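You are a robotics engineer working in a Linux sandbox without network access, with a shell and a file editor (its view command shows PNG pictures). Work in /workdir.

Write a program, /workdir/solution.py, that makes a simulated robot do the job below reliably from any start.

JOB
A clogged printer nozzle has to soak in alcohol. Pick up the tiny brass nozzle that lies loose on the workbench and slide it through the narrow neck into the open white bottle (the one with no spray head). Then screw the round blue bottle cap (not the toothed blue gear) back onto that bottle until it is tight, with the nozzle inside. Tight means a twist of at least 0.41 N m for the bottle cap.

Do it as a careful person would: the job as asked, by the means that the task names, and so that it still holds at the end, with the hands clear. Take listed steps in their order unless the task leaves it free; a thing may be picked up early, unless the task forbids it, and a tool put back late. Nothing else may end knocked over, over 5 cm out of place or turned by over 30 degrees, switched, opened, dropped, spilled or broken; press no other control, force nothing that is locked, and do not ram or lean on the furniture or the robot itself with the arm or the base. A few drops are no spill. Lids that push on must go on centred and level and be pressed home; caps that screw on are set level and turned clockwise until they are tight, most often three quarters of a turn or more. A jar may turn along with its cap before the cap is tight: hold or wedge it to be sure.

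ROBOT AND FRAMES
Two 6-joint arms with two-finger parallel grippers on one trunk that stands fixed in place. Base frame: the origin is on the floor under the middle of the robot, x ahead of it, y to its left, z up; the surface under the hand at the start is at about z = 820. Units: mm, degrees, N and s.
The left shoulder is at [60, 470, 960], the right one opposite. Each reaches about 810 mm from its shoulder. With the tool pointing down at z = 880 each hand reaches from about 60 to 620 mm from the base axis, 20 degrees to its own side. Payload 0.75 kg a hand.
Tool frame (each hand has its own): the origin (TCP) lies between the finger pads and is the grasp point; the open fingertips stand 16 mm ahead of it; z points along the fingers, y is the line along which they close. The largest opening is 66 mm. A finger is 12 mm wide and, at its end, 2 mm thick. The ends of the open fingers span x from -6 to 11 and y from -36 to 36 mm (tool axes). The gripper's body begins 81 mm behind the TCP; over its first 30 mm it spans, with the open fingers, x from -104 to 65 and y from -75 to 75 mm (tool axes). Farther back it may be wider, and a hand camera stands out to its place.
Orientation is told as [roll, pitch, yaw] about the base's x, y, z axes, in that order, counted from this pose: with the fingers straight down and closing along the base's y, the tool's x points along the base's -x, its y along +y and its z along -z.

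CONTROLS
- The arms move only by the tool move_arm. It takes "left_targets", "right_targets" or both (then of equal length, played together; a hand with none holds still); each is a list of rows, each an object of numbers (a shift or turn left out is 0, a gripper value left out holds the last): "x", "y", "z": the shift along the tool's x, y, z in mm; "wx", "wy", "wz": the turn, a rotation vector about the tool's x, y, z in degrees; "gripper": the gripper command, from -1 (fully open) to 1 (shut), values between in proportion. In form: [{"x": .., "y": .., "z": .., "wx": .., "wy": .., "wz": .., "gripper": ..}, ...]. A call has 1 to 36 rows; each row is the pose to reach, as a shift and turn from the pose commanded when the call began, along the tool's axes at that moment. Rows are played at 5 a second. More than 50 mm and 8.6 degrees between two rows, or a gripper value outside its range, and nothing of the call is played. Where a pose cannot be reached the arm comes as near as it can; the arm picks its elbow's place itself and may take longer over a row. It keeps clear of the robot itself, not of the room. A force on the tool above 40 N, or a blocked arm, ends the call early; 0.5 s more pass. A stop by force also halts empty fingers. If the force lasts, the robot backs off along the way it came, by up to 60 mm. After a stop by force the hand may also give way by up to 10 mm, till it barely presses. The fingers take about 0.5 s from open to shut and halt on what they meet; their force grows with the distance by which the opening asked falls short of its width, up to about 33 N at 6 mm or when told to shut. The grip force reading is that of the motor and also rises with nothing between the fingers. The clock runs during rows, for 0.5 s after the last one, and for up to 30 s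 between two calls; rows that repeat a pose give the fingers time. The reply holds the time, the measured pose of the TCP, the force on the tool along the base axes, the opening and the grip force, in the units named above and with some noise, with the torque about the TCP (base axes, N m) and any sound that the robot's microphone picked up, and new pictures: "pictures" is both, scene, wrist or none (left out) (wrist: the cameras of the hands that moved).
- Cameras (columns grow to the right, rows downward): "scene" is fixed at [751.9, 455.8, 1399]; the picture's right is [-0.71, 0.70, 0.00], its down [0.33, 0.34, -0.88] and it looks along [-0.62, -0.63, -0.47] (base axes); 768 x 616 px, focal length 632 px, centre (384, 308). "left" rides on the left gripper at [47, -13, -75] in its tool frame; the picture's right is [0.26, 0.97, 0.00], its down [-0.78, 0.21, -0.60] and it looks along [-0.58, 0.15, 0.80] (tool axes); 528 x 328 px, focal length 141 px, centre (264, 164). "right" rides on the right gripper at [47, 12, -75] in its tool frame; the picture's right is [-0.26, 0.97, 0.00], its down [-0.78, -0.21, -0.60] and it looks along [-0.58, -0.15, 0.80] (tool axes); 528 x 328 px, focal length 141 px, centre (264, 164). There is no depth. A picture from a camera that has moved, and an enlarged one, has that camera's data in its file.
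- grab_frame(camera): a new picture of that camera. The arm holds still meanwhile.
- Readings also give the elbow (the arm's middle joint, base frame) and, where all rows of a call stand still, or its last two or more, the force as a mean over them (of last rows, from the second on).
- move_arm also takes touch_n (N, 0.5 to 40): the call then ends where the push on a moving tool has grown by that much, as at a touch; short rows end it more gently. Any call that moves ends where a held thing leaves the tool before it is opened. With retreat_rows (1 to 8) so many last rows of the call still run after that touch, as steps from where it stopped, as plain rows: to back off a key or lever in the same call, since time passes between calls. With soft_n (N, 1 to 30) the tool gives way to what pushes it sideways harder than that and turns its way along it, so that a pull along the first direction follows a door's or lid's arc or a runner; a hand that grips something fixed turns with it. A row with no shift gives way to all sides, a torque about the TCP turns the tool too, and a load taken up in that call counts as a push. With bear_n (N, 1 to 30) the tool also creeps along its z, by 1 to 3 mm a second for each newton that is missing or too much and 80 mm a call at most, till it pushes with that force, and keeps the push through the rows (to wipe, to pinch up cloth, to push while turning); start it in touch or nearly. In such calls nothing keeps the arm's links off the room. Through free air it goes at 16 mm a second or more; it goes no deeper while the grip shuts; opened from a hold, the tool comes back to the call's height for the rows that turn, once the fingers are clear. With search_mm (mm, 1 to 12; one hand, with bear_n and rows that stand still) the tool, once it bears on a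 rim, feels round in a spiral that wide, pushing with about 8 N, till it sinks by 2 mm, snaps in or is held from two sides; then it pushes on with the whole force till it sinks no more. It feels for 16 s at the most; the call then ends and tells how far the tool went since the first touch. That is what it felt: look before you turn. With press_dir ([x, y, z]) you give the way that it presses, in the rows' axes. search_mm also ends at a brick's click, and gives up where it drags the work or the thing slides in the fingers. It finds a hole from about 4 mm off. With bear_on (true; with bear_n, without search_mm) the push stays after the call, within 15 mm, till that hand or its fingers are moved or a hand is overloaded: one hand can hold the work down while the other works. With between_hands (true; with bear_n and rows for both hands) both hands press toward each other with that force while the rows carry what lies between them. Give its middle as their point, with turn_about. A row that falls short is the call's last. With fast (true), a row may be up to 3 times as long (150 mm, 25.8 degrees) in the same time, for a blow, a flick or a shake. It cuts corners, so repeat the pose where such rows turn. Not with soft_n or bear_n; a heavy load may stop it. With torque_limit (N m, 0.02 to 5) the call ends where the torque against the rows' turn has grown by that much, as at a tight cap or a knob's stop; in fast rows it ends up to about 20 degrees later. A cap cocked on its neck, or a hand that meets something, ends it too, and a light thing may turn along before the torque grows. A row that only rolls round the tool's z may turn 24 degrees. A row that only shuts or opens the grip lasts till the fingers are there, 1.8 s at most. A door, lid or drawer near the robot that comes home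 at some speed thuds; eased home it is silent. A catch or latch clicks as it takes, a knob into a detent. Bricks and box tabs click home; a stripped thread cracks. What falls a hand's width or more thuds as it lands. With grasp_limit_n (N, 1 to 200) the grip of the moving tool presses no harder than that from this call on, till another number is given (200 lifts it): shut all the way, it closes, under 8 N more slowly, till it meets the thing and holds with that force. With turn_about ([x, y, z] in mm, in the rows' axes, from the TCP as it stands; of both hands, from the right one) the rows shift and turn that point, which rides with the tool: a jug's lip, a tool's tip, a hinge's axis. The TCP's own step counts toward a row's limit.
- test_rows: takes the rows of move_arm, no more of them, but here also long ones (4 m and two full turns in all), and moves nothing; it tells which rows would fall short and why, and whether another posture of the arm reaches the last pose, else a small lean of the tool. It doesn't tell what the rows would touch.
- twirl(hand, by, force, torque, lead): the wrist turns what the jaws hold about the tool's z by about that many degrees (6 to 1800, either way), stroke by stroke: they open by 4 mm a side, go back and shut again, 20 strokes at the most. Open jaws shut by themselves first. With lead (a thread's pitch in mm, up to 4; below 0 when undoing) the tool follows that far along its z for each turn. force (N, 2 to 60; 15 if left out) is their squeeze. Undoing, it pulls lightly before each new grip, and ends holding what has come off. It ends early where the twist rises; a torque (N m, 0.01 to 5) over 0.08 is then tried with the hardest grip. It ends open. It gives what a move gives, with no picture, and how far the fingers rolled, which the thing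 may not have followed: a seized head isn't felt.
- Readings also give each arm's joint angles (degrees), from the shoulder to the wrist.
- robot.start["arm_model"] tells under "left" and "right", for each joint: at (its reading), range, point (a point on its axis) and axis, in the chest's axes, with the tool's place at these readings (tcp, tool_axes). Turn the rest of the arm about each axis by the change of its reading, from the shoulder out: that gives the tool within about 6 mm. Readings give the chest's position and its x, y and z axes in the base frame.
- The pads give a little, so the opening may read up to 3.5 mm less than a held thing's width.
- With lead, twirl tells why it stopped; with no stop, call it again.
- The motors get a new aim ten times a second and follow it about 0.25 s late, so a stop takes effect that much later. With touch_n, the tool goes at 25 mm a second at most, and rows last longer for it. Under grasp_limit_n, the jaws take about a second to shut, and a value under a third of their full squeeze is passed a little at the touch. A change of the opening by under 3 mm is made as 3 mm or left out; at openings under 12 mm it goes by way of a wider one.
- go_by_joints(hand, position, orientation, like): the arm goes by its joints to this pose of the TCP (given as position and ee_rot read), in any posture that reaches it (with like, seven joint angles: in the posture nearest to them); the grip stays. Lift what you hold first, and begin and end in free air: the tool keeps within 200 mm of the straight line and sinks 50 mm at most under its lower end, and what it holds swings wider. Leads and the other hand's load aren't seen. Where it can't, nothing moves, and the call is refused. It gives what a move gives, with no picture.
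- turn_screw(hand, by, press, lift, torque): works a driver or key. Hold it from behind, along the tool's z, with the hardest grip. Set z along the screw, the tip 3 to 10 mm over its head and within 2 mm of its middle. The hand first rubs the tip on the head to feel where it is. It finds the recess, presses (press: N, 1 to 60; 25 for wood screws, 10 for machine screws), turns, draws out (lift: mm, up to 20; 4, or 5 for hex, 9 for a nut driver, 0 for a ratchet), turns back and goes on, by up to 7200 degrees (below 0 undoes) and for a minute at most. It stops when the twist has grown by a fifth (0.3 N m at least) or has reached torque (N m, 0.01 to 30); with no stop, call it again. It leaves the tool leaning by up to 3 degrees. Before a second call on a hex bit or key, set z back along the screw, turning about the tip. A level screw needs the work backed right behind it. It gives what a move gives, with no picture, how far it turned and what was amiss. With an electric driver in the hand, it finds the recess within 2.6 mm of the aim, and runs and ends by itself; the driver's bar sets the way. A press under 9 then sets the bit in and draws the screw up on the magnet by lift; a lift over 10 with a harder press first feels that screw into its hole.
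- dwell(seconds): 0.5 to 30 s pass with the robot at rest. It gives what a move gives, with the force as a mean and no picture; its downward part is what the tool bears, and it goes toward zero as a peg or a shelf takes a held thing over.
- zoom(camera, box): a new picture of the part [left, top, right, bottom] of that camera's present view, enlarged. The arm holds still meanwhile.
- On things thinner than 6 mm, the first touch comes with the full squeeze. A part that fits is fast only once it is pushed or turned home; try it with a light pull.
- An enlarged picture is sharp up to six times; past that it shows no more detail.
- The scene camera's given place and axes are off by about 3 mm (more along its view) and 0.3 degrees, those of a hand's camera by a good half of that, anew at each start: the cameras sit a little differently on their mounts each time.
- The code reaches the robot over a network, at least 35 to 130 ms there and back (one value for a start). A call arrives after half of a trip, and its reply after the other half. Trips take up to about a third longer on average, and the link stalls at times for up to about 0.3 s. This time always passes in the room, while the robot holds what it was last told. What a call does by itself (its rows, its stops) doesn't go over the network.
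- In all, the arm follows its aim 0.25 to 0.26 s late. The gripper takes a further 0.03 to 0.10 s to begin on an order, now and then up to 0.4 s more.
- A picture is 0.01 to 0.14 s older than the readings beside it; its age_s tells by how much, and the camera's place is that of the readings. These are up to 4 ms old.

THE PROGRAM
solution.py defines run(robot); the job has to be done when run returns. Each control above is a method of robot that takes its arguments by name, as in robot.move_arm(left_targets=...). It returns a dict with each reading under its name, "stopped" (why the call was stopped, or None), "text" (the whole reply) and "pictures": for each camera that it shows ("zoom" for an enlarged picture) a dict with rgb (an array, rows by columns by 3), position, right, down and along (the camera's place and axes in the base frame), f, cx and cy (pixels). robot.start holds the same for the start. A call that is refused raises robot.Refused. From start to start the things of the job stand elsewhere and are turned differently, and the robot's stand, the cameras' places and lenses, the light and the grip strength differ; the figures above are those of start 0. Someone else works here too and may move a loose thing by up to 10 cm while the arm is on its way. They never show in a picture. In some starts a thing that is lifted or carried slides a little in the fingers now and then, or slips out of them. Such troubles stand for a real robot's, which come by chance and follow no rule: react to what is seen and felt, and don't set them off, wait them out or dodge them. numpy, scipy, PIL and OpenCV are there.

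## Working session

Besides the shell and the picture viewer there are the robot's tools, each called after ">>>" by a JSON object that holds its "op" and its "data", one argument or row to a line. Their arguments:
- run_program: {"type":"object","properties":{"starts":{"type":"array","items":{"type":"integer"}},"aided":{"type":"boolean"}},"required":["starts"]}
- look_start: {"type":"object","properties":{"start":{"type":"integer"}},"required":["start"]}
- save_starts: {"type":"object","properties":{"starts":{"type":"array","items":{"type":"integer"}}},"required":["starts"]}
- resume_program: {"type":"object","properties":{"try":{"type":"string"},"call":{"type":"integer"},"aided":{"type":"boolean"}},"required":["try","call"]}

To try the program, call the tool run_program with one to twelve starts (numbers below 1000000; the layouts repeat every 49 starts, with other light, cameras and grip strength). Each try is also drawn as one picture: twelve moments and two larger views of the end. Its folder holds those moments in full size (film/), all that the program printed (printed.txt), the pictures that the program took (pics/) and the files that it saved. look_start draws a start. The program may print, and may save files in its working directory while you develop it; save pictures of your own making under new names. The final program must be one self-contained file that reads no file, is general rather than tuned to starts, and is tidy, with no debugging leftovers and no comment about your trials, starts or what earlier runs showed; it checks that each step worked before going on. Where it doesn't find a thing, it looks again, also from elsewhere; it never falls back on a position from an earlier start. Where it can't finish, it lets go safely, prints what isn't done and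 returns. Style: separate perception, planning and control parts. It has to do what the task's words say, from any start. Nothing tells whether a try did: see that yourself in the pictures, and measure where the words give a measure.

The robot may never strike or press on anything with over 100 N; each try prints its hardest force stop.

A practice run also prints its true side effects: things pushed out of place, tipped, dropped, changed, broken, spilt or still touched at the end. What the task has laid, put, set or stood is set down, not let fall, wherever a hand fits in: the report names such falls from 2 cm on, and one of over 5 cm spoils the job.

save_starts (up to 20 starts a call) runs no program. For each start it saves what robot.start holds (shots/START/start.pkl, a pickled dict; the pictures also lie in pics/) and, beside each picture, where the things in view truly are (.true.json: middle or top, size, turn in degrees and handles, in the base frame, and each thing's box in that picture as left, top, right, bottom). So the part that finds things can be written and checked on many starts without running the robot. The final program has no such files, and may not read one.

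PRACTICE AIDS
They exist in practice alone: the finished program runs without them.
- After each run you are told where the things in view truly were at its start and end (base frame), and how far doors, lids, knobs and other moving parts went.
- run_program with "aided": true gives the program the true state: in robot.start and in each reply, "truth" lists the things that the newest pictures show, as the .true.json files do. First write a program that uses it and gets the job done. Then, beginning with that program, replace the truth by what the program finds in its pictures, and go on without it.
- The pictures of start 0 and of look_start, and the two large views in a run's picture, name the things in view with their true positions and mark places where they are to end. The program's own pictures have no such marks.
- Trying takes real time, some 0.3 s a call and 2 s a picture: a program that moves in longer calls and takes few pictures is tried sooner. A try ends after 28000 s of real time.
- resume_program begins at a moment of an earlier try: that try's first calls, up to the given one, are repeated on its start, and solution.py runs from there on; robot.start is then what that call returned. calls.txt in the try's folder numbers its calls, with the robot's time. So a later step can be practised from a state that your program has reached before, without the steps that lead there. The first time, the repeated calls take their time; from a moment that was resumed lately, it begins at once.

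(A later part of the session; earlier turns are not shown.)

>>> {"op": "run_program", "data": {
  "starts": [114,115,116,117,118,119,120,121,122,123,124,125],
  "aided": true
}}

```text
start 114: the program ran to its end; ended at 310 s after 259 calls; force stops 0; side effects: none; picture: runs/035_start114/film.png
truly, at the start (base frame, mm): brass nozzle middle [267.0, 93.0, 830.0], turned 6.0 degrees; alcohol bottle middle [430.0, 72.0, 909.0], turned 19.0 degrees; lamp head middle [544.0, -560.0, 977.0], turned to -0.0 degrees (shut 0.0, open 60.0); spray bottle trigger middle [593.0, 100.0, 1000.0], turned to -0.0 degrees (shut 0.0, open 20.0); lamp neck middle [549.0, -680.0, 986.0], turned to -0.1 degrees (shut 0.0, open 50.0); test cube middle [328.0, 270.0, 830.0], turned -90.0 degrees; alcohol spray bottle middle [600.0, 70.0, 932.0], turned -76.0 degrees; bottle cap middle [360.0, -70.0, 828.0], turned -90.0 degrees
truly, at the end (base frame, mm): alcohol bottle middle [434.0, 71.0, 909.0], turned 25.0 degrees; lamp head middle [544.0, -560.0, 977.0], turned to -0.0 degrees (shut 0.0, open 60.0); test cube middle [328.0, 270.0, 830.0], turned -90.0 degrees; bottle cap middle [434.0, 71.0, 994.0], turned -164.0 degrees; sanding block middle [560.0, 295.0, 835.0], turned 22.0 degrees; lamp neck middle [549.0, -680.0, 986.0], turned to -0.1 degrees (shut 0.0, open 50.0); lamp plug middle [658.0, -325.0, 867.0], turned -90.0 degrees; spray bottle trigger middle [593.0, 100.0, 1000.0], turned to -0.0 degrees (shut 0.0, open 20.0); printer plug middle [658.0, -210.0, 867.0], turned -90.0 degrees; sponge middle [585.0, 185.0, 836.0]
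truly, parts that move: lamp head turns from 0 (shut) to 60 (open) degrees: -0 at the start, -0 to -0 on the way, -0 at the end; spray bottle trigger turns from 0 (shut) to 20 (open) degrees: -0 at the start, -0 to -0 on the way, -0 at the end; lamp neck turns from 0 (shut) to 50 (open) degrees: -0.1 at the start, -0.1 to -0.1 on the way, -0.1 at the end; caliper slider slides from 0 (shut) to 130 (open) mm: -0 at the start, -0 to -0 on the way, -0 at the end
The nozzle is in the bottle, and the cap is on tight.

start 115: the program ran to its end; ended at 263 s after 212 calls; force stops 0; side effects: none; picture: runs/035_start115/film.png
truly, at the start (base frame, mm): brass nozzle middle [292.0, 45.0, 830.0], turned -174.0 degrees; alcohol bottle middle [431.0, -7.0, 909.0], turned 116.0 degrees; bottle cap middle [410.0, -170.0, 828.0], turned -90.0 degrees; spray bottle trigger middle [643.0, 0.0, 1000.0], turned to -0.0 degrees (shut 0.0, open 20.0)
truly, at the end (base frame, mm): alcohol bottle middle [435.0, -6.0, 909.0], turned 120.0 degrees; test cube middle [304.0, 170.0, 830.0], turned -90.0 degrees; caliper slider middle [589.0, 431.0, 830.0], slid to -0.0 (shut 0.0, open 130.0); lamp head middle [594.0, -660.0, 977.0], turned to -0.0 degrees (shut 0.0, open 60.0); bottle cap middle [435.0, -6.0, 994.0], turned 175.0 degrees; printed panel middle [625.0, 325.0, 830.0], turned -97.0 degrees; digital caliper middle [654.0, 423.0, 823.0], turned 0.0 degrees; sanding block middle [610.0, 195.0, 835.0], turned 22.0 degrees; lamp plug middle [708.0, -425.0, 867.0], turned -90.0 degrees
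truly, parts that move: spray bottle trigger turns from 0 (shut) to 20 (open) degrees: -0 at the start, -0 to -0 on the way, -0 at the end; caliper slider slides from 0 (shut) to 130 (open) mm: -0 at the start, -0 to -0 on the way, -0 at the end; lamp head turns from 0 (shut) to 60 (open) degrees: -0 at the start, -0 to -0 on the way, -0 at the end
The nozzle is in the bottle, and the cap is on tight.

start 116: the program ran to its end; ended at 255 s after 210 calls; force stops 0; side effects: none; picture: runs/035_start116/film.png
truly, at the start (base frame, mm): brass nozzle middle [473.0, 333.0, 830.0], turned 162.0 degrees; alcohol bottle middle [356.0, 73.0, 909.0], turned 89.0 degrees; lamp head middle [544.0, -610.0, 977.0], turned to -0.0 degrees (shut 0.0, open 60.0); spray bottle trigger middle [593.0, 50.0, 1000.0], turned to -0.0 degrees (shut 0.0, open 20.0); lamp neck middle [549.0, -730.0, 986.0], turned to -0.1 degrees (shut 0.0, open 50.0); test cube middle [380.0, 372.0, 830.0], turned -90.0 degrees; sanding block middle [560.0, 245.0, 835.0], turned 22.0 degrees; alcohol spray bottle middle [600.0, 20.0, 932.0], turned -76.0 degrees
truly, at the end (base frame, mm): alcohol bottle middle [357.0, 70.0, 909.0], turned 86.0 degrees; test cube middle [380.0, 372.0, 830.0], turned -90.0 degrees; bottle cap middle [357.0, 70.0, 994.0], turned -162.0 degrees; lamp head middle [544.0, -610.0, 977.0], turned to -0.0 degrees (shut 0.0, open 60.0); printed panel middle [575.0, 375.0, 830.0], turned -97.0 degrees; sanding block middle [560.0, 245.0, 835.0], turned 22.0 degrees; lamp plug middle [658.0, -375.0, 867.0], turned -90.0 degrees; printer plug middle [658.0, -260.0, 867.0], turned -90.0 degrees; lamp neck middle [549.0, -730.0, 986.0], turned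 to -0.1 degrees (shut 0.0, open 50.0); spray bottle trigger middle [593.0, 50.0, 1000.0], turned to -0.0 degrees (shut 0.0, open 20.0)
truly, parts that move: lamp head turns from 0 (shut) to 60 (open) degrees: -0 at the start, -0 to -0 on the way, -0 at the end; spray bottle trigger turns from 0 (shut) to 20 (open) degrees: -0 at the start, -0 to -0 on the way, -0 at the end; lamp neck turns from 0 (shut) to 50 (open) degrees: -0.1 at the start, -0.1 to -0.1 on the way, -0.1 at the end; caliper slider slides from 0 (shut) to 130 (open) mm: -0 at the start, -0 to -0 on the way, -0 at the end
The nozzle is in the bottle, and the cap is on tight.

start 117: the program ran to its end; ended at 1164 s after 1015 calls; force stops 0; side effects: ipa was pushed out of place; ipa was dropped, not set down; picture: runs/035_start117/film.png
truly, at the start (base frame, mm): brass nozzle middle [387.0, 159.0, 830.0], turned 5.0 degrees; alcohol bottle middle [527.0, -26.0, 909.0], turned -72.0 degrees; test cube middle [369.0, 220.0, 830.0], turned -90.0 degrees; bottle cap middle [460.0, -120.0, 828.0], turned -90.0 degrees
truly, at the end (base frame, mm): alcohol bottle middle [270.0, -53.0, 89.0], turned -117.0 degrees; test cube middle [369.0, 220.0, 830.0], turned -90.0 degrees; bottle cap middle [401.0, -114.0, 828.0], turned -92.0 degrees; lamp head middle [644.0, -610.0, 977.0], turned to -0.0 degrees (shut 0.0, open 60.0); caliper slider middle [639.0, 481.0, 830.0], slid to -0.0 (shut 0.0, open 130.0); printed panel middle [675.0, 375.0, 830.0], turned -97.0 degrees
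truly, parts that move: lamp head turns from 0 (shut) to 60 (open) degrees: -0 at the start, -0 to -0 on the way, -0 at the end; spray bottle trigger turns from 0 (shut) to 20 (open) degrees: -0 at the start, -0 to -0 on the way, -0 at the end; caliper slider slides from 0 (shut) to 130 (open) mm: -0 at the start, -0 to -0 on the way, -0 at the end; lamp neck turns from 0 (shut) to 50 (open) degrees: -0.1 at the start, -0.1 to -0.1 on the way, -0.1 at the end
Setback: the bottle does not show between the fingers.
Setback: the bottle was not found.
Setback: the bottle was not found.
Setback: the bottle was not found.
Setback: the bottle was not found.
Setback: the bottle was not found.
Not done: the cap is not on tight.
Setback: the bottle was not found.
Setback: the bottle was not found.
Setback: the bottle was not found.
Setback: the bottle was not found.
Setback: the bottle was not found.
Setback: the bottle was not found.
Not done: the bottle is not back in its place.

start 118: the program ran to its end; ended at 240 s after 193 calls; force stops 0; side effects: none; picture: runs/035_start118/film.png
truly, at the start (base frame, mm): brass nozzle middle [337.0, 278.0, 830.0], turned 157.0 degrees; alcohol bottle middle [329.0, 53.0, 909.0], turned -74.0 degrees; lamp head middle [544.0, -560.0, 977.0], turned to -0.0 degrees (shut 0.0, open 60.0); spray bottle trigger middle [593.0, 100.0, 1000.0], turned to -0.0 degrees (shut 0.0, open 20.0); lamp neck middle [549.0, -680.0, 986.0], turned to -0.1 degrees (shut 0.0, open 50.0); test cube middle [380.0, 313.0, 830.0], turned -90.0 degrees; alcohol spray bottle middle [600.0, 70.0, 932.0], turned -76.0 degrees; bottle cap middle [360.0, -70.0, 828.0], turned -90.0 degrees
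truly, at the end (base frame, mm): alcohol bottle middle [327.0, 54.0, 909.0], turned -78.0 degrees; test cube middle [380.0, 313.0, 830.0], turned -90.0 degrees; lamp head middle [544.0, -560.0, 977.0], turned to -0.0 degrees (shut 0.0, open 60.0); bottle cap middle [327.0, 54.0, 994.0], turned -97.0 degrees; sanding block middle [560.0, 295.0, 835.0], turned 22.0 degrees; printed panel middle [575.0, 425.0, 830.0], turned -97.0 degrees; caliper slider middle [539.0, 531.0, 830.0], slid to -0.0 (shut 0.0, open 130.0); lamp neck middle [549.0, -680.0, 986.0], turned to -0.1 degrees (shut 0.0, open 50.0); spray bottle trigger middle [593.0, 100.0, 1000.0], turned to -0.0 degrees (shut 0.0, open 20.0); lamp plug middle [658.0, -325.0, 867.0], turned -90.0 degrees; digital caliper middle [604.0, 524.0, 823.0], turned 0.0 degrees; filament curl middle [530.0, 610.0, 827.0], turned 150.0 degrees; printer plug middle [658.0, -210.0, 867.0], turned -90.0 degrees
truly, parts that move: lamp head turns from 0 (shut) to 60 (open) degrees: -0 at the start, -0 to -0 on the way, -0 at the end; spray bottle trigger turns from 0 (shut) to 20 (open) degrees: -0 at the start, -0 to -0 on the way, -0 at the end; lamp neck turns from 0 (shut) to 50 (open) degrees: -0.1 at the start, -0.1 to -0.1 on the way, -0.1 at the end; caliper slider slides from 0 (shut) to 130 (open) mm: -0 at the start, -0 to -0 on the way, -0 at the end
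The nozzle is in the bottle, and the cap is on tight.

start 119: the program ran to its end; ended at 298 s after 239 calls; force stops 0; side effects: none; picture: runs/035_start119/film.png
truly, at the start (base frame, mm): brass nozzle middle [290.0, 273.0, 830.0], turned 81.0 degrees; alcohol bottle middle [500.0, -20.0, 909.0], turned -154.0 degrees; lamp head middle [544.0, -610.0, 977.0], turned to -0.0 degrees (shut 0.0, open 60.0); spray bottle trigger middle [593.0, 50.0, 1000.0], turned to -0.0 degrees (shut 0.0, open 20.0); test cube middle [380.0, 277.0, 830.0], turned -90.0 degrees; lamp neck middle [549.0, -730.0, 986.0], turned to -0.1 degrees (shut 0.0, open 50.0)
truly, at the end (base frame, mm): alcohol bottle middle [502.0, -23.0, 909.0], turned -161.0 degrees; test cube middle [380.0, 277.0, 830.0], turned -90.0 degrees; lamp head middle [544.0, -610.0, 977.0], turned to -0.0 degrees (shut 0.0, open 60.0); sanding block middle [560.0, 245.0, 835.0], turned 22.0 degrees; lamp plug middle [658.0, -375.0, 867.0], turned -90.0 degrees; bottle cap middle [502.0, -23.0, 994.0], turned -163.0 degrees; printer plug middle [658.0, -260.0, 867.0], turned -90.0 degrees; lamp neck middle [549.0, -730.0, 986.0], turned to -0.1 degrees (shut 0.0, open 50.0); spray bottle trigger middle [593.0, 50.0, 1000.0], turned to -0.0 degrees (shut 0.0, open 20.0)
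truly, parts that move: lamp head turns from 0 (shut) to 60 (open) degrees: -0 at the start, -0 to -0 on the way, -0 at the end; spray bottle trigger turns from 0 (shut) to 20 (open) degrees: -0 at the start, -0 to -0 on the way, -0 at the end; lamp neck turns from 0 (shut) to 50 (open) degrees: -0.1 at the start, -0.1 to -0.1 on the way, -0.1 at the end; caliper slider slides from 0 (shut) to 130 (open) mm: -0 at the start, -0 to -0 on the way, -0 at the end
Setback: the bottle does not show between the fingers.
The nozzle is in the bottle, and the cap is on tight.

start 120: the program ran to its end; ended at 275 s after 213 calls; force stops 0; side effects: none; picture: runs/035_start120/film.png
truly, at the start (base frame, mm): brass nozzle middle [390.0, 102.0, 830.0], turned 33.0 degrees; alcohol bottle middle [494.0, -47.0, 909.0], turned -92.0 degrees; lamp head middle [594.0, -610.0, 977.0], turned to -0.0 degrees (shut 0.0, open 60.0); test cube middle [378.0, 220.0, 830.0], turned -90.0 degrees; lamp neck middle [599.0, -730.0, 986.0], turned to -0.1 degrees (shut 0.0, open 50.0); caliper slider middle [589.0, 481.0, 830.0], slid to -0.0 (shut 0.0, open 130.0)
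truly, at the end (base frame, mm): alcohol bottle middle [498.0, -47.0, 909.0], turned -92.0 degrees; test cube middle [378.0, 220.0, 830.0], turned -90.0 degrees; lamp head middle [594.0, -610.0, 977.0], turned to -0.0 degrees (shut 0.0, open 60.0); bottle cap middle [498.0, -47.0, 994.0], turned 106.0 degrees; printed panel middle [625.0, 375.0, 830.0], turned -97.0 degrees; sanding block middle [610.0, 245.0, 835.0], turned 22.0 degrees; lamp plug middle [708.0, -375.0, 867.0], turned -90.0 degrees
truly, parts that move: lamp head turns from 0 (shut) to 60 (open) degrees: -0 at the start, -0 to -0 on the way, -0 at the end; lamp neck turns from 0 (shut) to 50 (open) degrees: -0.1 at the start, -0.1 to -0.1 on the way, -0.1 at the end; caliper slider slides from 0 (shut) to 130 (open) mm: -0 at the start, -0 to -0 on the way, -0 at the end; spray bottle trigger turns from 0 (shut) to 20 (open) degrees: -0 at the start, -0 to -0 on the way, -0 at the end
The nozzle is in the bottle, and the cap is on tight.

start 121: the program ran to its end; ended at 264 s after 203 calls; force stops 0; side effects: none; picture: runs/035_start121/film.png
truly, at the start (base frame, mm): brass nozzle middle [382.0, 3.0, 830.0], turned 80.0 degrees; alcohol bottle middle [446.0, -95.0, 909.0], turned -6.0 degrees; bottle cap middle [360.0, -170.0, 828.0], turned -90.0 degrees; spray bottle trigger middle [593.0, 0.0, 1000.0], turned to -0.0 degrees (shut 0.0, open 20.0); filament curl middle [530.0, 510.0, 827.0], turned 150.0 degrees; caliper slider middle [539.0, 431.0, 830.0], slid to -0.0 (shut 0.0, open 130.0); test cube middle [380.0, 232.0, 830.0], turned -90.0 degrees; alcohol spray bottle middle [600.0, -30.0, 932.0], turned -76.0 degrees
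truly, at the end (base frame, mm): alcohol bottle middle [443.0, -97.0, 909.0], turned -9.0 degrees; bottle cap middle [443.0, -97.0, 994.0], turned 58.0 degrees; test cube middle [380.0, 232.0, 830.0], turned -90.0 degrees; caliper slider middle [539.0, 431.0, 830.0], slid to -0.0 (shut 0.0, open 130.0); filament curl middle [530.0, 510.0, 827.0], turned 150.0 degrees; printed panel middle [575.0, 325.0, 830.0], turned -97.0 degrees; lamp head middle [544.0, -660.0, 977.0], turned to -0.0 degrees (shut 0.0, open 60.0); digital caliper middle [604.0, 423.0, 823.0], turned 0.0 degrees; sanding block middle [560.0, 195.0, 835.0], turned 22.0 degrees; lamp plug middle [658.0, -425.0, 867.0], turned -90.0 degrees; printer plug middle [658.0, -310.0, 867.0], turned -90.0 degrees; paint brush middle [600.0, 580.0, 828.0], turned -14.0 degrees
truly, parts that move: spray bottle trigger turns from 0 (shut) to 20 (open) degrees: -0 at the start, -0 to -0 on the way, -0 at the end; caliper slider slides from 0 (shut) to 130 (open) mm: -0 at the start, -0 to -0 on the way, -0 at the end; lamp head turns from 0 (shut) to 60 (open) degrees: -0 at the start, -0 to -0 on the way, -0 at the end
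The nozzle is in the bottle, and the cap is on tight.

start 122: the program ran to its end; ended at 302 s after 245 calls; force stops 0; side effects: none; picture: runs/035_start122/film.png
truly, at the start (base frame, mm): brass nozzle middle [393.0, 13.0, 830.0], turned 123.0 degrees; alcohol bottle middle [382.0, 77.0, 909.0], turned -29.0 degrees; lamp head middle [544.0, -610.0, 977.0], turned to -0.0 degrees (shut 0.0, open 60.0); test cube middle [380.0, 177.0, 830.0], turned -90.0 degrees; spray bottle trigger middle [593.0, 50.0, 1000.0], turned to -0.0 degrees (shut 0.0, open 20.0); lamp neck middle [549.0, -730.0, 986.0], turned to -0.1 degrees (shut 0.0, open 50.0); sanding block middle [560.0, 245.0, 835.0], turned 22.0 degrees; alcohol spray bottle middle [600.0, 20.0, 932.0], turned -76.0 degrees
truly, at the end (base frame, mm): alcohol bottle middle [379.0, 77.0, 909.0], turned -29.0 degrees; bottle cap middle [379.0, 77.0, 994.0], turned -171.0 degrees; lamp head middle [544.0, -610.0, 977.0], turned to -0.0 degrees (shut 0.0, open 60.0); test cube middle [380.0, 177.0, 830.0], turned -90.0 degrees; sanding block middle [560.0, 245.0, 835.0], turned 22.0 degrees; lamp plug middle [658.0, -375.0, 867.0], turned -90.0 degrees; printer plug middle [658.0, -260.0, 867.0], turned -90.0 degrees; lamp neck middle [549.0, -730.0, 986.0], turned to -0.1 degrees (shut 0.0, open 50.0); spray bottle trigger middle [593.0, 50.0, 1000.0], turned to -0.0 degrees (shut 0.0, open 20.0)
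truly, parts that move: lamp head turns from 0 (shut) to 60 (open) degrees: -0 at the start, -0 to -0 on the way, -0 at the end; spray bottle trigger turns from 0 (shut) to 20 (open) degrees: -0 at the start, -0 to -0 on the way, -0 at the end; lamp neck turns from 0 (shut) to 50 (open) degrees: -0.1 at the start, -0.1 to -0.1 on the way, -0.1 at the end; caliper slider slides from 0 (shut) to 130 (open) mm: -0 at the start, -0 to -0 on the way, -0 at the end
The nozzle is in the bottle, and the cap is on tight.

start 123: the program ran to its end; ended at 261 s after 205 calls; force stops 0; side effects: none; picture: runs/035_start123/film.png
truly, at the start (base frame, mm): brass nozzle middle [304.0, 53.0, 830.0], turned -179.0 degrees; alcohol bottle middle [394.0, 63.0, 909.0], turned 1.0 degrees; lamp head middle [544.0, -610.0, 977.0], turned to -0.0 degrees (shut 0.0, open 60.0); test cube middle [350.0, 220.0, 830.0], turned -90.0 degrees; spray bottle trigger middle [593.0, 50.0, 1000.0], turned to -0.0 degrees (shut 0.0, open 20.0); lamp neck middle [549.0, -730.0, 986.0], turned to -0.1 degrees (shut 0.0, open 50.0); bottle cap middle [360.0, -120.0, 828.0], turned -90.0 degrees
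truly, at the end (base frame, mm): alcohol bottle middle [397.0, 61.0, 909.0], turned 1.0 degrees; test cube middle [350.0, 220.0, 830.0], turned -90.0 degrees; lamp head middle [544.0, -610.0, 977.0], turned to -0.0 degrees (shut 0.0, open 60.0); bottle cap middle [397.0, 61.0, 994.0], turned -162.0 degrees; sanding block middle [560.0, 245.0, 835.0], turned 22.0 degrees; lamp plug middle [658.0, -375.0, 867.0], turned -90.0 degrees; printer plug middle [658.0, -260.0, 867.0], turned -90.0 degrees; lamp neck middle [549.0, -730.0, 986.0], turned to -0.1 degrees (shut 0.0, open 50.0); spray bottle trigger middle [593.0, 50.0, 1000.0], turned to -0.0 degrees (shut 0.0, open 20.0)
truly, parts that move: lamp head turns from 0 (shut) to 60 (open) degrees: -0 at the start, -0 to -0 on the way, -0 at the end; spray bottle trigger turns from 0 (shut) to 20 (open) degrees: -0 at the start, -0 to -0 on the way, -0 at the end; lamp neck turns from 0 (shut) to 50 (open) degrees: -0.1 at the start, -0.1 to -0.1 on the way, -0.1 at the end; caliper slider slides from 0 (shut) to 130 (open) mm: -0 at the start, -0 to -0 on the way, -0 at the end
The nozzle is in the bottle, and the cap is on tight.

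start 124: the program ran to its end; ended at 236 s after 188 calls; force stops 0; side effects: none; picture: runs/035_start124/film.png
truly, at the start (base frame, mm): brass nozzle middle [346.0, 239.0, 830.0], turned -159.0 degrees; alcohol bottle middle [424.0, 20.0, 909.0], turned 110.0 degrees; lamp head middle [544.0, -610.0, 977.0], turned to -0.0 degrees (shut 0.0, open 60.0); spray bottle trigger middle [593.0, 50.0, 1000.0], turned to -0.0 degrees (shut 0.0, open 20.0); lamp neck middle [549.0, -730.0, 986.0], turned to -0.1 degrees (shut 0.0, open 50.0); test cube middle [380.0, 350.0, 830.0], turned -90.0 degrees; sanding block middle [560.0, 245.0, 835.0], turned 22.0 degrees; alcohol spray bottle middle [600.0, 20.0, 932.0], turned -76.0 degrees
truly, at the end (base frame, mm): alcohol bottle middle [425.0, 19.0, 909.0], turned 109.0 degrees; test cube middle [380.0, 350.0, 830.0], turned -90.0 degrees; lamp head middle [544.0, -610.0, 977.0], turned to -0.0 degrees (shut 0.0, open 60.0); caliper slider middle [539.0, 481.0, 830.0], slid to -0.0 (shut 0.0, open 130.0); printed panel middle [575.0, 375.0, 830.0], turned -97.0 degrees; bottle cap middle [425.0, 19.0, 994.0], turned 105.0 degrees; sanding block middle [560.0, 245.0, 835.0], turned 22.0 degrees; lamp plug middle [658.0, -375.0, 867.0], turned -90.0 degrees; filament curl middle [530.0, 560.0, 827.0], turned 150.0 degrees; digital caliper middle [604.0, 474.0, 823.0], turned 0.0 degrees; printer plug middle [658.0, -260.0, 867.0], turned -90.0 degrees; lamp neck middle [549.0, -730.0, 986.0], turned to -0.1 degrees (shut 0.0, open 50.0); spray bottle trigger middle [593.0, 50.0, 1000.0], turned to -0.0 degrees (shut 0.0, open 20.0); filament curl middle [645.0, 300.0, 827.0], turned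 -90.0 degrees
truly, parts that move: lamp head turns from 0 (shut) to 60 (open) degrees: -0 at the start, -0 to -0 on the way, -0 at the end; spray bottle trigger turns from 0 (shut) to 20 (open) degrees: -0 at the start, -0 to -0 on the way, -0 at the end; lamp neck turns from 0 (shut) to 50 (open) degrees: -0.1 at the start, -0.1 to -0.1 on the way, -0.1 at the end; caliper slider slides from 0 (shut) to 130 (open) mm: -0 at the start, -0 to -0 on the way, -0 at the end
The nozzle is in the bottle, and the cap is on tight.

start 125: the program ran to its end; ended at 265 s after 218 calls; force stops 0; side effects: none; picture: runs/035_start125/film.png
truly, at the start (base frame, mm): brass nozzle middle [292.0, 358.0, 830.0], turned -19.0 degrees; alcohol bottle middle [465.0, 54.0, 909.0], turned 58.0 degrees; lamp head middle [544.0, -610.0, 977.0], turned to -0.0 degrees (shut 0.0, open 60.0); spray bottle trigger middle [593.0, 50.0, 1000.0], turned to -0.0 degrees (shut 0.0, open 20.0); test cube middle [380.0, 347.0, 830.0], turned -90.0 degrees; lamp neck middle [549.0, -730.0, 986.0], turned to -0.1 degrees (shut 0.0, open 50.0); sanding block middle [560.0, 245.0, 835.0], turned 22.0 degrees
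truly, at the end (base frame, mm): alcohol bottle middle [466.0, 54.0, 909.0], turned 60.0 degrees; test cube middle [380.0, 347.0, 830.0], turned -90.0 degrees; lamp head middle [544.0, -610.0, 977.0], turned to -0.0 degrees (shut 0.0, open 60.0); bottle cap middle [466.0, 54.0, 994.0], turned -154.0 degrees; caliper slider middle [539.0, 481.0, 830.0], slid to -0.0 (shut 0.0, open 130.0); printed panel middle [575.0, 375.0, 830.0], turned -97.0 degrees; sanding block middle [560.0, 245.0, 835.0], turned 22.0 degrees; filament curl middle [530.0, 560.0, 827.0], turned 150.0 degrees; digital caliper middle [604.0, 474.0, 823.0], turned 0.0 degrees; lamp plug middle [658.0, -375.0, 867.0], turned -90.0 degrees; printer plug middle [658.0, -260.0, 867.0], turned -90.0 degrees; lamp neck middle [549.0, -730.0, 986.0], turned to -0.1 degrees (shut 0.0, open 50.0); spray bottle trigger middle [593.0, 50.0, 1000.0], turned to -0.0 degrees (shut 0.0, open 20.0)
truly, parts that move: lamp head turns from 0 (shut) to 60 (open) degrees: -0 at the start, -0 to -0 on the way, -0 at the end; spray bottle trigger turns from 0 (shut) to 20 (open) degrees: -0 at the start, -0 to -0 on the way, -0 at the end; lamp neck turns from 0 (shut) to 50 (open) degrees: -0.1 at the start, -0.1 to -0.1 on the way, -0.1 at the end; caliper slider slides from 0 (shut) to 130 (open) mm: -0 at the start, -0 to -0 on the way, -0 at the end
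The nozzle is in the bottle, and the cap is on tight.
```

```bash
cd /workdir/runs/035_start117 && n=$(grep -n "PRINT" log.txt | head -1 | cut -d: -f1); sed -n "$((n-75)),$((n+25))p" log.txt | cut -c1-200
```

```text
[178.0 c166]        move l to [556.9  21.9 948.6] err [ 1.   1.5 -2.2] rot 0.7 w 65.9 q [ 41.  38.  89.  -5. -28.   8.]
[178.0 c167]      = fit_bottle #58 hand Pose([541.8  24.5 810.4] [ 5.7  0.8 57. ] q0.83) moved [ 0.1 -0.2  0.4]
[181.1 c169]        move l to [557.1  21.9 948.9] err [0.6 0.3 0.6] rot 0.4 w 65.9 q [ 41.  38.  89.  -4. -29.   8.]
[181.1 c170]      = fit_bottle #59 hand Pose([542.   24.3 810.3] [ 5.7  0.8 57. ] q0.86) moved [ 0.1 -0.1 -0. ]
[181.1 c170]      > grip
[184.0 c171]          move l to [557.2  21.7 918.9] err [-0.3 -0.   0.9] rot 0.3 w 65.9 q [ 42.  42.  89.  -3. -32.   6.]
[185.4 c172]          grip l 0 -> 61.6 force 31.4
[185.4 c173]           TRUE alcohol bottle [537.0, 14.0, 909.0] 1 -69.0
[185.4 c173]        = fit_bottle #60 hand Pose([544.   23.5 810.4] [ 5.   0.5 57.1] q0.81) moved [-0.1 -1.5  0.2]
[185.4 c173]    > carry [-239.2  -30.4    0. ]
[192.2 c177]        move l to [556.6  21.2 933.8] err [-0.1  0.7 -3.6] rot 0.4 w 61.6 q [ 42.  40.  89.  -3. -31.   7.]
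[192.2 c178]         TRUE alcohol bottle [537.0, 15.0, 920.0] 1 -69.0
[192.2 c178]         TRUE bottle cap [334.0, -383.0, 1110.0] 3 -85.0
[192.2 c178]      = fit_bottle #61 hand Pose([543.8  24.8 820.9] [ 5.1  0.2 57.1] q0.79) moved [ 0.1 -0.   0.1]
[192.2 c178]        slid False Pose([109.9   1.8   5.1] [-57.1  -0.7  -4.9] q0.79)
[194.3 c179]        move l to [529.8  17.5 933.7] err [-0.1 -0.1 -0.2] rot 0.4 w 61.6 q [ 44.  38.  94.  -2. -33.   6.]
[194.3 c180]         TRUE alcohol bottle [510.0, 11.0, 923.0] 1 -70.0
[194.3 c180]      = fit_bottle #62 hand Pose([517.   20.7 823.9] [ 5.   0.1 57.1] q0.80) moved [-0.1  0.  -0.3]
[194.3 c180]        slid False Pose([110.2   1.4   4.6] [-57.1  -0.6  -4.8] q0.80)
[197.0 c181]        move l to [503.4  13.6 934. ] err [-1.5 -0.6  0.5] rot 0.2 w 60.1 q [ 45.  35.  99.  -3. -36.   6.]
[197.0 c182]         TRUE alcohol bottle [480.0, 10.0, 922.0] 4 -70.0
[197.0 c182]      = fit_bottle #63 hand Pose([488.1  14.  823. ] [ 3.8  3.4 57.1] q0.79) moved [-4.8  7.4 -1.9]
[197.0 c182]        slid True Pose([112.2  -0.9   5.6] [-56.7   0.8  -8. ] q0.79)
[197.0 c182]    > set_down
[200.2 c183]        move l to [504.1   6.7 919.8] err [-1.6 -0.9  1.5] rot 0.3 w 60.1 q [ 46.  37.  97.  -3. -32.   5.]
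[202.5 c185]        grip l 66.0 -> 65.9 force 0.1
[202.5 c186]         TRUE alcohol bottle [481.0, 4.0, 909.0] 0 -71.0
[202.5 c186]      = fit_bottle #64 hand Pose([486.2  13.7 810.4] [ 5.8  0.3 57. ] q0.84) moved [ 1.7  0.3 -0.2]
[202.5 c186]    > grip
[204.2 c187]        move l to [501.4   9.9 918.9] err [-0.5 -0.2  0.4] rot 0.2 w 65.9 q [ 46.  37.  98.  -3. -37.   7.]
[205.6 c188]        grip l 0 -> 61.6 force 31.1
[205.6 c189]      = fit_bottle #65 hand Pose([487.3  13.8 810.4] [ 5.6  0.2 57. ] q0.82) moved [ 0.5 -0.1  0. ]
[205.6 c189]    > carry [-183.   -20.1    0. ]
[211.9 c193]        move l to [501.4  10.3 933.4] err [-0.5  0.3 -3. ] rot 0.4 w 61.6 q [ 46.  36.  98.  -2. -35.   6.]
[211.9 c194]         TRUE alcohol bottle [481.0, 5.0, 921.0] 0 -70.0
[211.9 c194]      = fit_bottle #66 hand Pose([486.8  14.4 821.3] [ 5.6  0.1 57. ] q0.82) moved [-0.2  0.3 -0.1]
[211.9 c194]        slid False Pose([109.9   0.9   4.5] [-57.1  -0.3  -5.1] q0.82)
[214.1 c195]        move l to [475.2   6.9 933.4] err [-0.8 -1.9 -1. ] rot 0.3 w 61.2 q [ 48.  34. 102.  -3. -37.   7.]
[214.1 c196]         TRUE alcohol bottle [454.0, -1.0, 922.0] 0 -73.0
[214.1 c196]      = fit_bottle #67 hand Pose([461.9   8.8 823.7] [ 5.1  0.1 57.1] q0.79) moved [-0.1 -0.2  0.6]
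[214.1 c196]        slid False Pose([109.3   1.8   5.4] [-57.   -0.7  -5.4] q0.79)
[216.2 c197]        move l to [448.4   3.7 932.9] err [0.9 1.  1.9] rot 0.4 w 61.2 q [ 49.  31. 106.  -3. -38.   7.]
[216.2 c198]         TRUE alcohol bottle [428.0, -1.0, 925.0] 1 -75.0
[216.2 c198]      = fit_bottle #68 hand Pose([433.8   8.8 825.9] [ 6.5  0.1 56.9] q0.79) moved [ 0.1  0.2 -0.6]
[216.2 c198]        slid False Pose([110.    0.8   4.3] [-57.1  -0.3  -5. ] q0.79)
[218.3 c199]        move l to [422.6   0.1 933.5] err [-0.1 -0.6  0.5] rot 0.3 w 61.2 q [ 52.  30. 109.  -3. -40.   6.]
[218.3 c200]         TRUE alcohol bottle [402.0, -6.0, 924.0] 0 -77.0
[218.3 c200]      = fit_bottle #69 hand Pose([409.6   4.9 824.9] [ 5.2 -0.6 57.1] q0.79) moved [-0.2  0.1  0.1]
[218.3 c200]        slid False Pose([109.9   1.    4.6] [-57.1  -0.4  -5.2] q0.79)
[220.4 c201]        move l to [396.2  -3.3 933.4] err [-0.8 -1.1  1.4] rot 0.4 w 61.2 q [ 54.  28. 113.  -3. -42.   7.]
[220.4 c202]         TRUE alcohol bottle [374.0, -9.0, 925.0] 0 -80.0
[220.4 c202]      = fit_bottle #70 hand Pose([382.1   0.8 825.7] [ 5.5 -0.3 57. ] q0.81) moved [ 0.1 -0.  -0. ]
[220.4 c202]        slid False Pose([110.    1.    4.5] [-57.1  -0.4  -5.1] q0.81)
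[222.5 c203]        move l to [369.8  -6.8 933.4] err [-0.3 -0.8  0.9] rot 0.4 w 61.2 q [ 57.  27. 116.  -2. -43.   6.]
[222.5 c204]         TRUE alcohol bottle [349.0, -12.0, 924.0] 0 -81.0
[222.5 c204]      = fit_bottle #71 hand Pose([356.1  -1.2 825.3] [ 5.6 -1.  57. ] q0.81) moved [-0.1 -0.   0. ]
[222.5 c204]        slid False Pose([109.9   1.    4.5] [-57.1  -0.4  -5.1] q0.81)
[224.6 c205]        move l to [343.4 -10.2 933.4] err [-1.   0.1  1. ] rot 0.4 w 61.2 q [ 59.  25. 118.  -3. -45.   7.]
[224.6 c206]         TRUE alcohol bottle [321.0, -14.0, 925.0] 1 -85.0
[224.6 c206]      = fit_bottle #72 hand Pose([329.1  -3.9 825.4] [ 5.7 -0.8 57. ] q0.79) moved [-0.  0.  0.]
[224.6 c206]        slid False Pose([109.9   1.1   4.7] [-57.1  -0.4  -5.2] q0.79)
[226.6 c207]        move l to [316.9 -13.6 933.4] err [2.2 0.9 1.4] rot 0.4 w 61.2 q [ 61.  24. 121.  -3. -46.   6.]
[226.6 c208]         TRUE alcohol bottle [298.0, -16.0, 925.0] 0 -87.0
[226.6 c208]      = fit_bottle #73 hand Pose([306.7  -5.4 825.6] [ 5.3 -1.3 57. ] q0.82) moved [ 0.1 -0.3 -0.1]
[226.6 c208]        slid False Pose([110.    1.1   4.3] [-57.1  -0.4  -4.9] q0.82)
[226.6 c208]    > set_down
[229.6 c209]        move l to [319.5 -12.6 918. ] err [ 1.3  1.2 -1.7] rot 0.4 w 61.2 q [ 61.  27. 121.  -2. -49.   6.]
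[232.1 c211]         TEXT heard: thud, thud
[232.1 c211]        grip l 66.0 -> 65.9 force 0.1
[232.1 c212]         TRUE alcohol bottle [296.0, -16.0, 90.0] 2 -86.0
[232.1 c212]      = fit_bottle #74 hand None
[232.1 c213]         TRUE alcohol bottle [297.0, -14.0, 90.0] 2 -86.0
[232.1 c213]      = fit_bottle #75 hand None
[232.1 c213]      !! set_down the bottle does not show between the fingers
[232.1 c213]    !! screw_cap_on the bottle does not show between the fingers
[232.1 c213]  PRINT Setback: the bottle does not show between the fingers.
[232.1 c213]  > step_back
[232.1 c213]    > release
[232.1 c213]    > leave
[234.4 c214]        grip l 66.0 -> 65.9 force 0.1
[238.7 c215]        move l to [ 320.5  -11.1 1015. ] err [-1.7  1.8 -0.9] rot 0.2 w 65.9 q [ 61.  12. 119.  -3. -32.   7.]
[240.3 c216]        move l to [ 291.6   43.4 1014.1] err [-0.2  0.6  3.4] rot 0.4 w 65.9 q [ 61.   3. 132.  -4. -36.   7.]
[242.0 c217]        move l to [ 291.4   44.  1095.2] err [-2.   1.   0.4] rot 0.3 w 65.9 q [ 61.  -8. 125.  -6. -19.  10.]
[248.5 c221]        move l to [ 335.8  380.3 1125. ] err [ 1.3 -1.7 -1.4] rot 0.1 w 65.9 q [ 18. -15.  94.  -0.  96.   0.]
[248.5 c221]  > screw_cap_on
[248.5 c221]    > find_bottle
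[248.5 c222]         TRUE alcohol bottle [299.0, -19.0, 90.0] 2 -46.0
[248.5 c222]      = fit_bottle #76 scene None
[248.5 c224]      = fit_bottle #77 scene None
[248.5 c225]      = fit_bottle #78 scene None
[248.5 c226]      = fit_bottle #79 scene None
[248.5 c227]      = fit_bottle #80 hand None
[248.5 c228]      = fit_bottle #81 hand None
[248.5 c230]      = fit_bottle #82 scene None
[248.5 c231]      = fit_bottle #83 scene None
[248.5 c232]      = fit_bottle #84 scene None
[248.5 c233]         TRUE alcohol bottle [298.0, -11.0, 90.0] 4 -23.0
[248.5 c234]         TRUE alcohol bottle [299.0, -21.0, 90.0] 3 -18.0
[248.5 c234]      = fit_bottle #85 hand None
[248.5 c235]         TRUE alcohol bottle [299.0, -13.0, 90.0] 2 -16.0
[248.5 c235]      = fit_bottle #86 hand None
```

View /workdir/runs/035_start117/film.png

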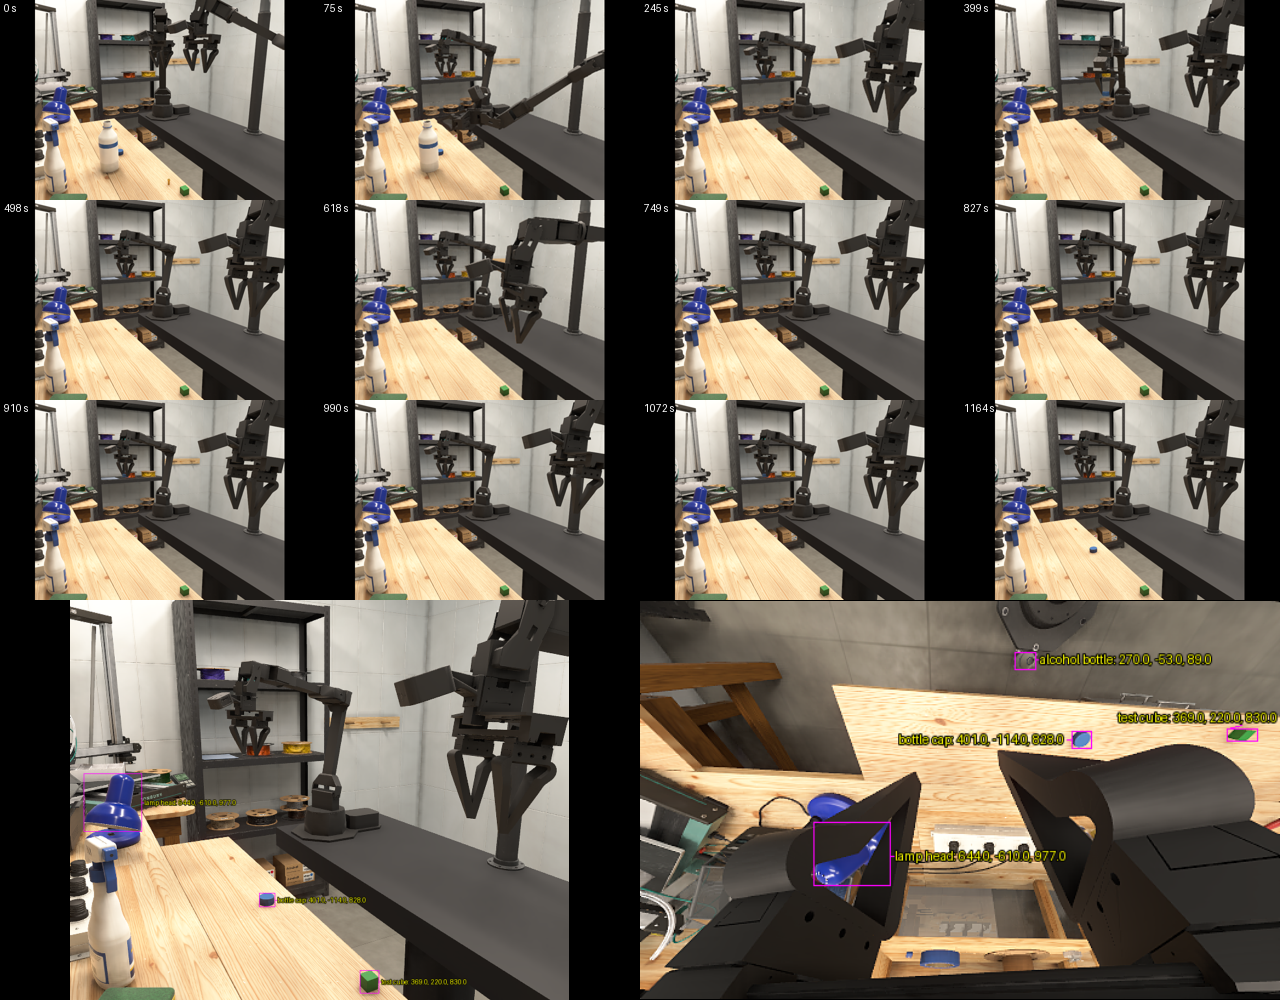

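```bash
cd /workdir/runs/035_start117 && ls *.png; grep -n "plan_\|^\S* \S*\s*> \|PRINT" log.txt | head -50 | cut -c1-200; grep -h "plan_capping_place" ../0[23]*/log.txt | sed 's/.*= //' | awk '{print}' | sort -t'(' -k2 -n | tail -15
```

```text
clutter1006.png
clutter145.png
clutter70.png
film.png
82:[ 64.3 c70]        = plan_place_aside (0.73, [535.  15. 820.])
119:[104.4 c104]        > set_down
124:[110.0 c108]        > leave
130:[125.3 c116]        > find_bottle
133:[125.3 c117]      > approach Pose([ 468.8 -119.7  820. ] [ 0.   0.  57.3] q0.00)
136:[130.6 c119]        > confirm_bottle
142:[134.8 c124]      > pick Pose([ 468.8 -119.7  820. ] [ 0.   0.  57.3] q0.00)
161:[154.7 c145]    = plan_capping_place (10.55, [295. -15. 820.])
162:[154.7 c145]    > take
164:[159.7 c147]      > confirm_bottle
187:[181.1 c170]      > grip
192:[185.4 c173]    > carry [-239.2  -30.4    0. ]
206:[197.0 c182]    > set_down
211:[202.5 c186]    > grip
215:[205.6 c189]    > carry [-183.   -20.1    0. ]
248:[226.6 c208]    > set_down
258:[232.1 c213]  PRINT Setback: the bottle does not show between the fingers.
259:[232.1 c213]  > step_back
260:[232.1 c213]    > release
261:[232.1 c213]    > leave
267:[248.5 c221]  > screw_cap_on
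268:[248.5 c221]    > find_bottle
361:[328.7 c293]  PRINT Setback: the bottle was not found.
362:[328.7 c293]  > step_back
363:[328.7 c293]    > release
364:[328.7 c293]    > leave
365:[328.7 c293]  > screw_cap_on
366:[328.7 c293]    > find_bottle
460:[412.8 c363]  PRINT Setback: the bottle was not found.
461:[412.8 c363]  > step_back
462:[412.8 c363]    > release
463:[412.8 c363]    > leave
464:[412.8 c363]  > screw_cap_on
465:[412.8 c363]    > find_bottle
557:[493.5 c432]  PRINT Setback: the bottle was not found.
558:[493.5 c432]  > step_back
559:[493.5 c432]    > release
560:[493.5 c432]    > leave
561:[493.5 c432]  > screw_cap_on
562:[493.5 c432]    > find_bottle
657:[576.7 c504]  PRINT Setback: the bottle was not found.
658:[576.7 c504]  > step_back
659:[576.7 c504]    > release
660:[576.7 c504]    > leave
661:[576.7 c504]  > screw_cap_on
662:[576.7 c504]    > find_bottle
724:[658.2 c575]  PRINT Setback: the bottle was not found.
725:[658.2 c575]  > step_back
726:[658.2 c575]    > release
727:[658.2 c575]    > leave
plan_capping_place (5.30, [295. -45. 820.])
plan_capping_place (5.49, [295. -30. 820.])
plan_capping_place (6.24, [340. -75. 820.])
plan_capping_place (6.64, [310. -45. 820.])
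plan_capping_place (6.79, [ 385. -120.  820.])
plan_capping_place (6.90, [340. -45. 820.])
plan_capping_place (7.15, [265.   0. 820.])
plan_capping_place (7.27, [ 385. -120.  820.])
plan_capping_place (9.12, [340. -75. 820.])
plan_capping_place (10.30, [340. -45. 820.])
plan_capping_place (10.55, [295. -15. 820.])
plan_capping_place (11.07, [340. -45. 820.])
plan_capping_place (11.36, [295. -30. 820.])
plan_capping_place (13.99, [385. -60. 820.])
plan_capping_place (54.09, [ 370. -180.  820.])
```

```bash
cd /workdir/runs/035_start119 && n=$(grep -n "PRINT" log.txt | head -1 | cut -d: -f1); sed -n "$((n-25)),$((n+12))p" log.txt | cut -c1-200
```

```text
[100.7 c94]      = fit_bottle #34 hand Pose([500.2 -29.  831.4] [-3.9  1.6 57.1] q0.88) moved [ 1.   1.2 -3.3]
[102.4 c95]        move l to [496.7 -30.4 991. ] err [-1.3  0.2  2.2] rot 0.3 w 65.7 q [ 49.  35.  91.   1. -35.  -3.]
[102.4 c96]         TRUE bottle cap [336.0, -384.0, 1113.0] 5 -108.0
[102.4 c96]      = fit_bottle #35 hand Pose([496.4 -27.  831.1] [-3.1  1.  57.2] q0.85) moved [-1.4  0.2 -0.1]
[104.2 c97]        move l to [494.5 -29.6 970.7] err [ 1.  -1.2 -1.3] rot 0.2 w 65.7 q [ 49.  37.  91.   1. -36.  -2.]
[104.2 c98]      = fit_bottle #36 hand Pose([494.4 -26.5 830.7] [-2.9  0.9 57.2] q0.81) moved [-1.5  0.2 -0.4]
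[107.3 c100]        move l to [492.8 -29.3 970.3] err [-1.  -1.3 -2.3] rot 0.6 w 65.7 q [ 49.  37.  92.  -0. -36.  -2.]
[107.3 c101]      = fit_bottle #37 hand Pose([494.4 -26.4 831.7] [-2.9  0.9 57.2] q0.85) moved [ 0.1 -0.   1. ]
[110.0 c103]        move l to [492.8 -29.2 971.3] err [ 0.6  0.6 -0.2] rot 0.2 w 65.7 q [ 49.  36.  92.   1. -36.  -2.]
[110.0 c104]      = fit_bottle #38 hand Pose([494.6 -26.2 831.5] [-2.9  0.8 57.2] q0.83) moved [ 0.   0.  -0.2]
[110.0 c104]      > grip
[112.8 c105]          move l to [492.9 -29.1 941.1] err [-0.5 -0.4  3.2] rot 0.5 w 65.7 q [ 49.  40.  92.   1. -40.  -2.]
[114.2 c106]          grip l 0 -> 60.5 force 33.2
[114.2 c107]        = fit_bottle #39 hand Pose([493.1 -25.9 831.3] [-2.8  0.9 57.2] q0.83) moved [-1.2  0.6 -0.2]
[114.2 c107]    > carry [-159.6  -56.5    0. ]
[118.0 c109]        move l to [492.4 -29.8 958.5] err [ 0.7  0.2 -1.9] rot 0.1 w 60.5 q [ 49.  38.  92.   1. -38.  -3.]
[118.0 c110]         TRUE alcohol bottle [501.0, -20.0, 921.0] 0 -153.0
[118.0 c110]      = fit_bottle #40 hand Pose([493.7 -25.9 843.4] [-2.8  1.  57.2] q0.83) moved [0.1 0.1 0. ]
[118.0 c110]        slid False Pose([113.3  -0.8   1.4] [-57.1   0.5  -4.5] q0.83)
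[120.7 c111]        move l to [469.5 -37.9 958.5] err [-2.  -1.1  9.6] rot 1.3 w 58.1 q [ 52.  36.  95.   1. -40.  -2.]
[120.7 c112]         TRUE alcohol bottle [479.0, -31.0, 911.0] 4 -162.0
[120.7 c112]      = fit_bottle #41 hand None
[120.7 c113]      = fit_bottle #42 hand None
[120.7 c113]      !! carry the bottle does not show between the fingers
[120.7 c113]    !! screw_cap_on the bottle does not show between the fingers
[120.7 c113]  PRINT Setback: the bottle does not show between the fingers.
[120.7 c113]  > step_back
[120.7 c113]    > release
[120.7 c113]    > leave
[120.7 c113]      > set_down
[126.5 c114]          move l to [467.9 -41.5 943. ] err [ 2.  -1.3 25.8] rot 3.3 w 57.2 q [ 52.  38.  93.   1. -42.  -2.]
[129.0 c116]          grip l 66.0 -> 66.0 force 0.0
[129.0 c117]           TRUE alcohol bottle [484.0, -30.0, 909.0] 0 -163.0
[129.0 c117]           TRUE bottle cap [337.0, -384.0, 1113.0] 5 -108.0
[129.0 c117]        = fit_bottle #43 hand Pose([477.5 -36.5 831.5] [-2.9  1.  57.2] q0.83) moved [2.5 6.9 0.2]
[130.8 c118]        grip l 66.0 -> 66.0 force 0.1
[133.4 c119]        move l to [ 470.5  -41.5 1015. ] err [ 0.3 -0.3 -1.4] rot 0.2 w 66.0 q [ 51.  32.  93.   0. -36.  -2.]
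[134.9 c120]        move l to [ 433.1    4.9 1013.6] err [ 0.7 -0.4  3. ] rot 0.2 w 66.0 q [ 51.  23. 108.   0. -43.  -2.]
```

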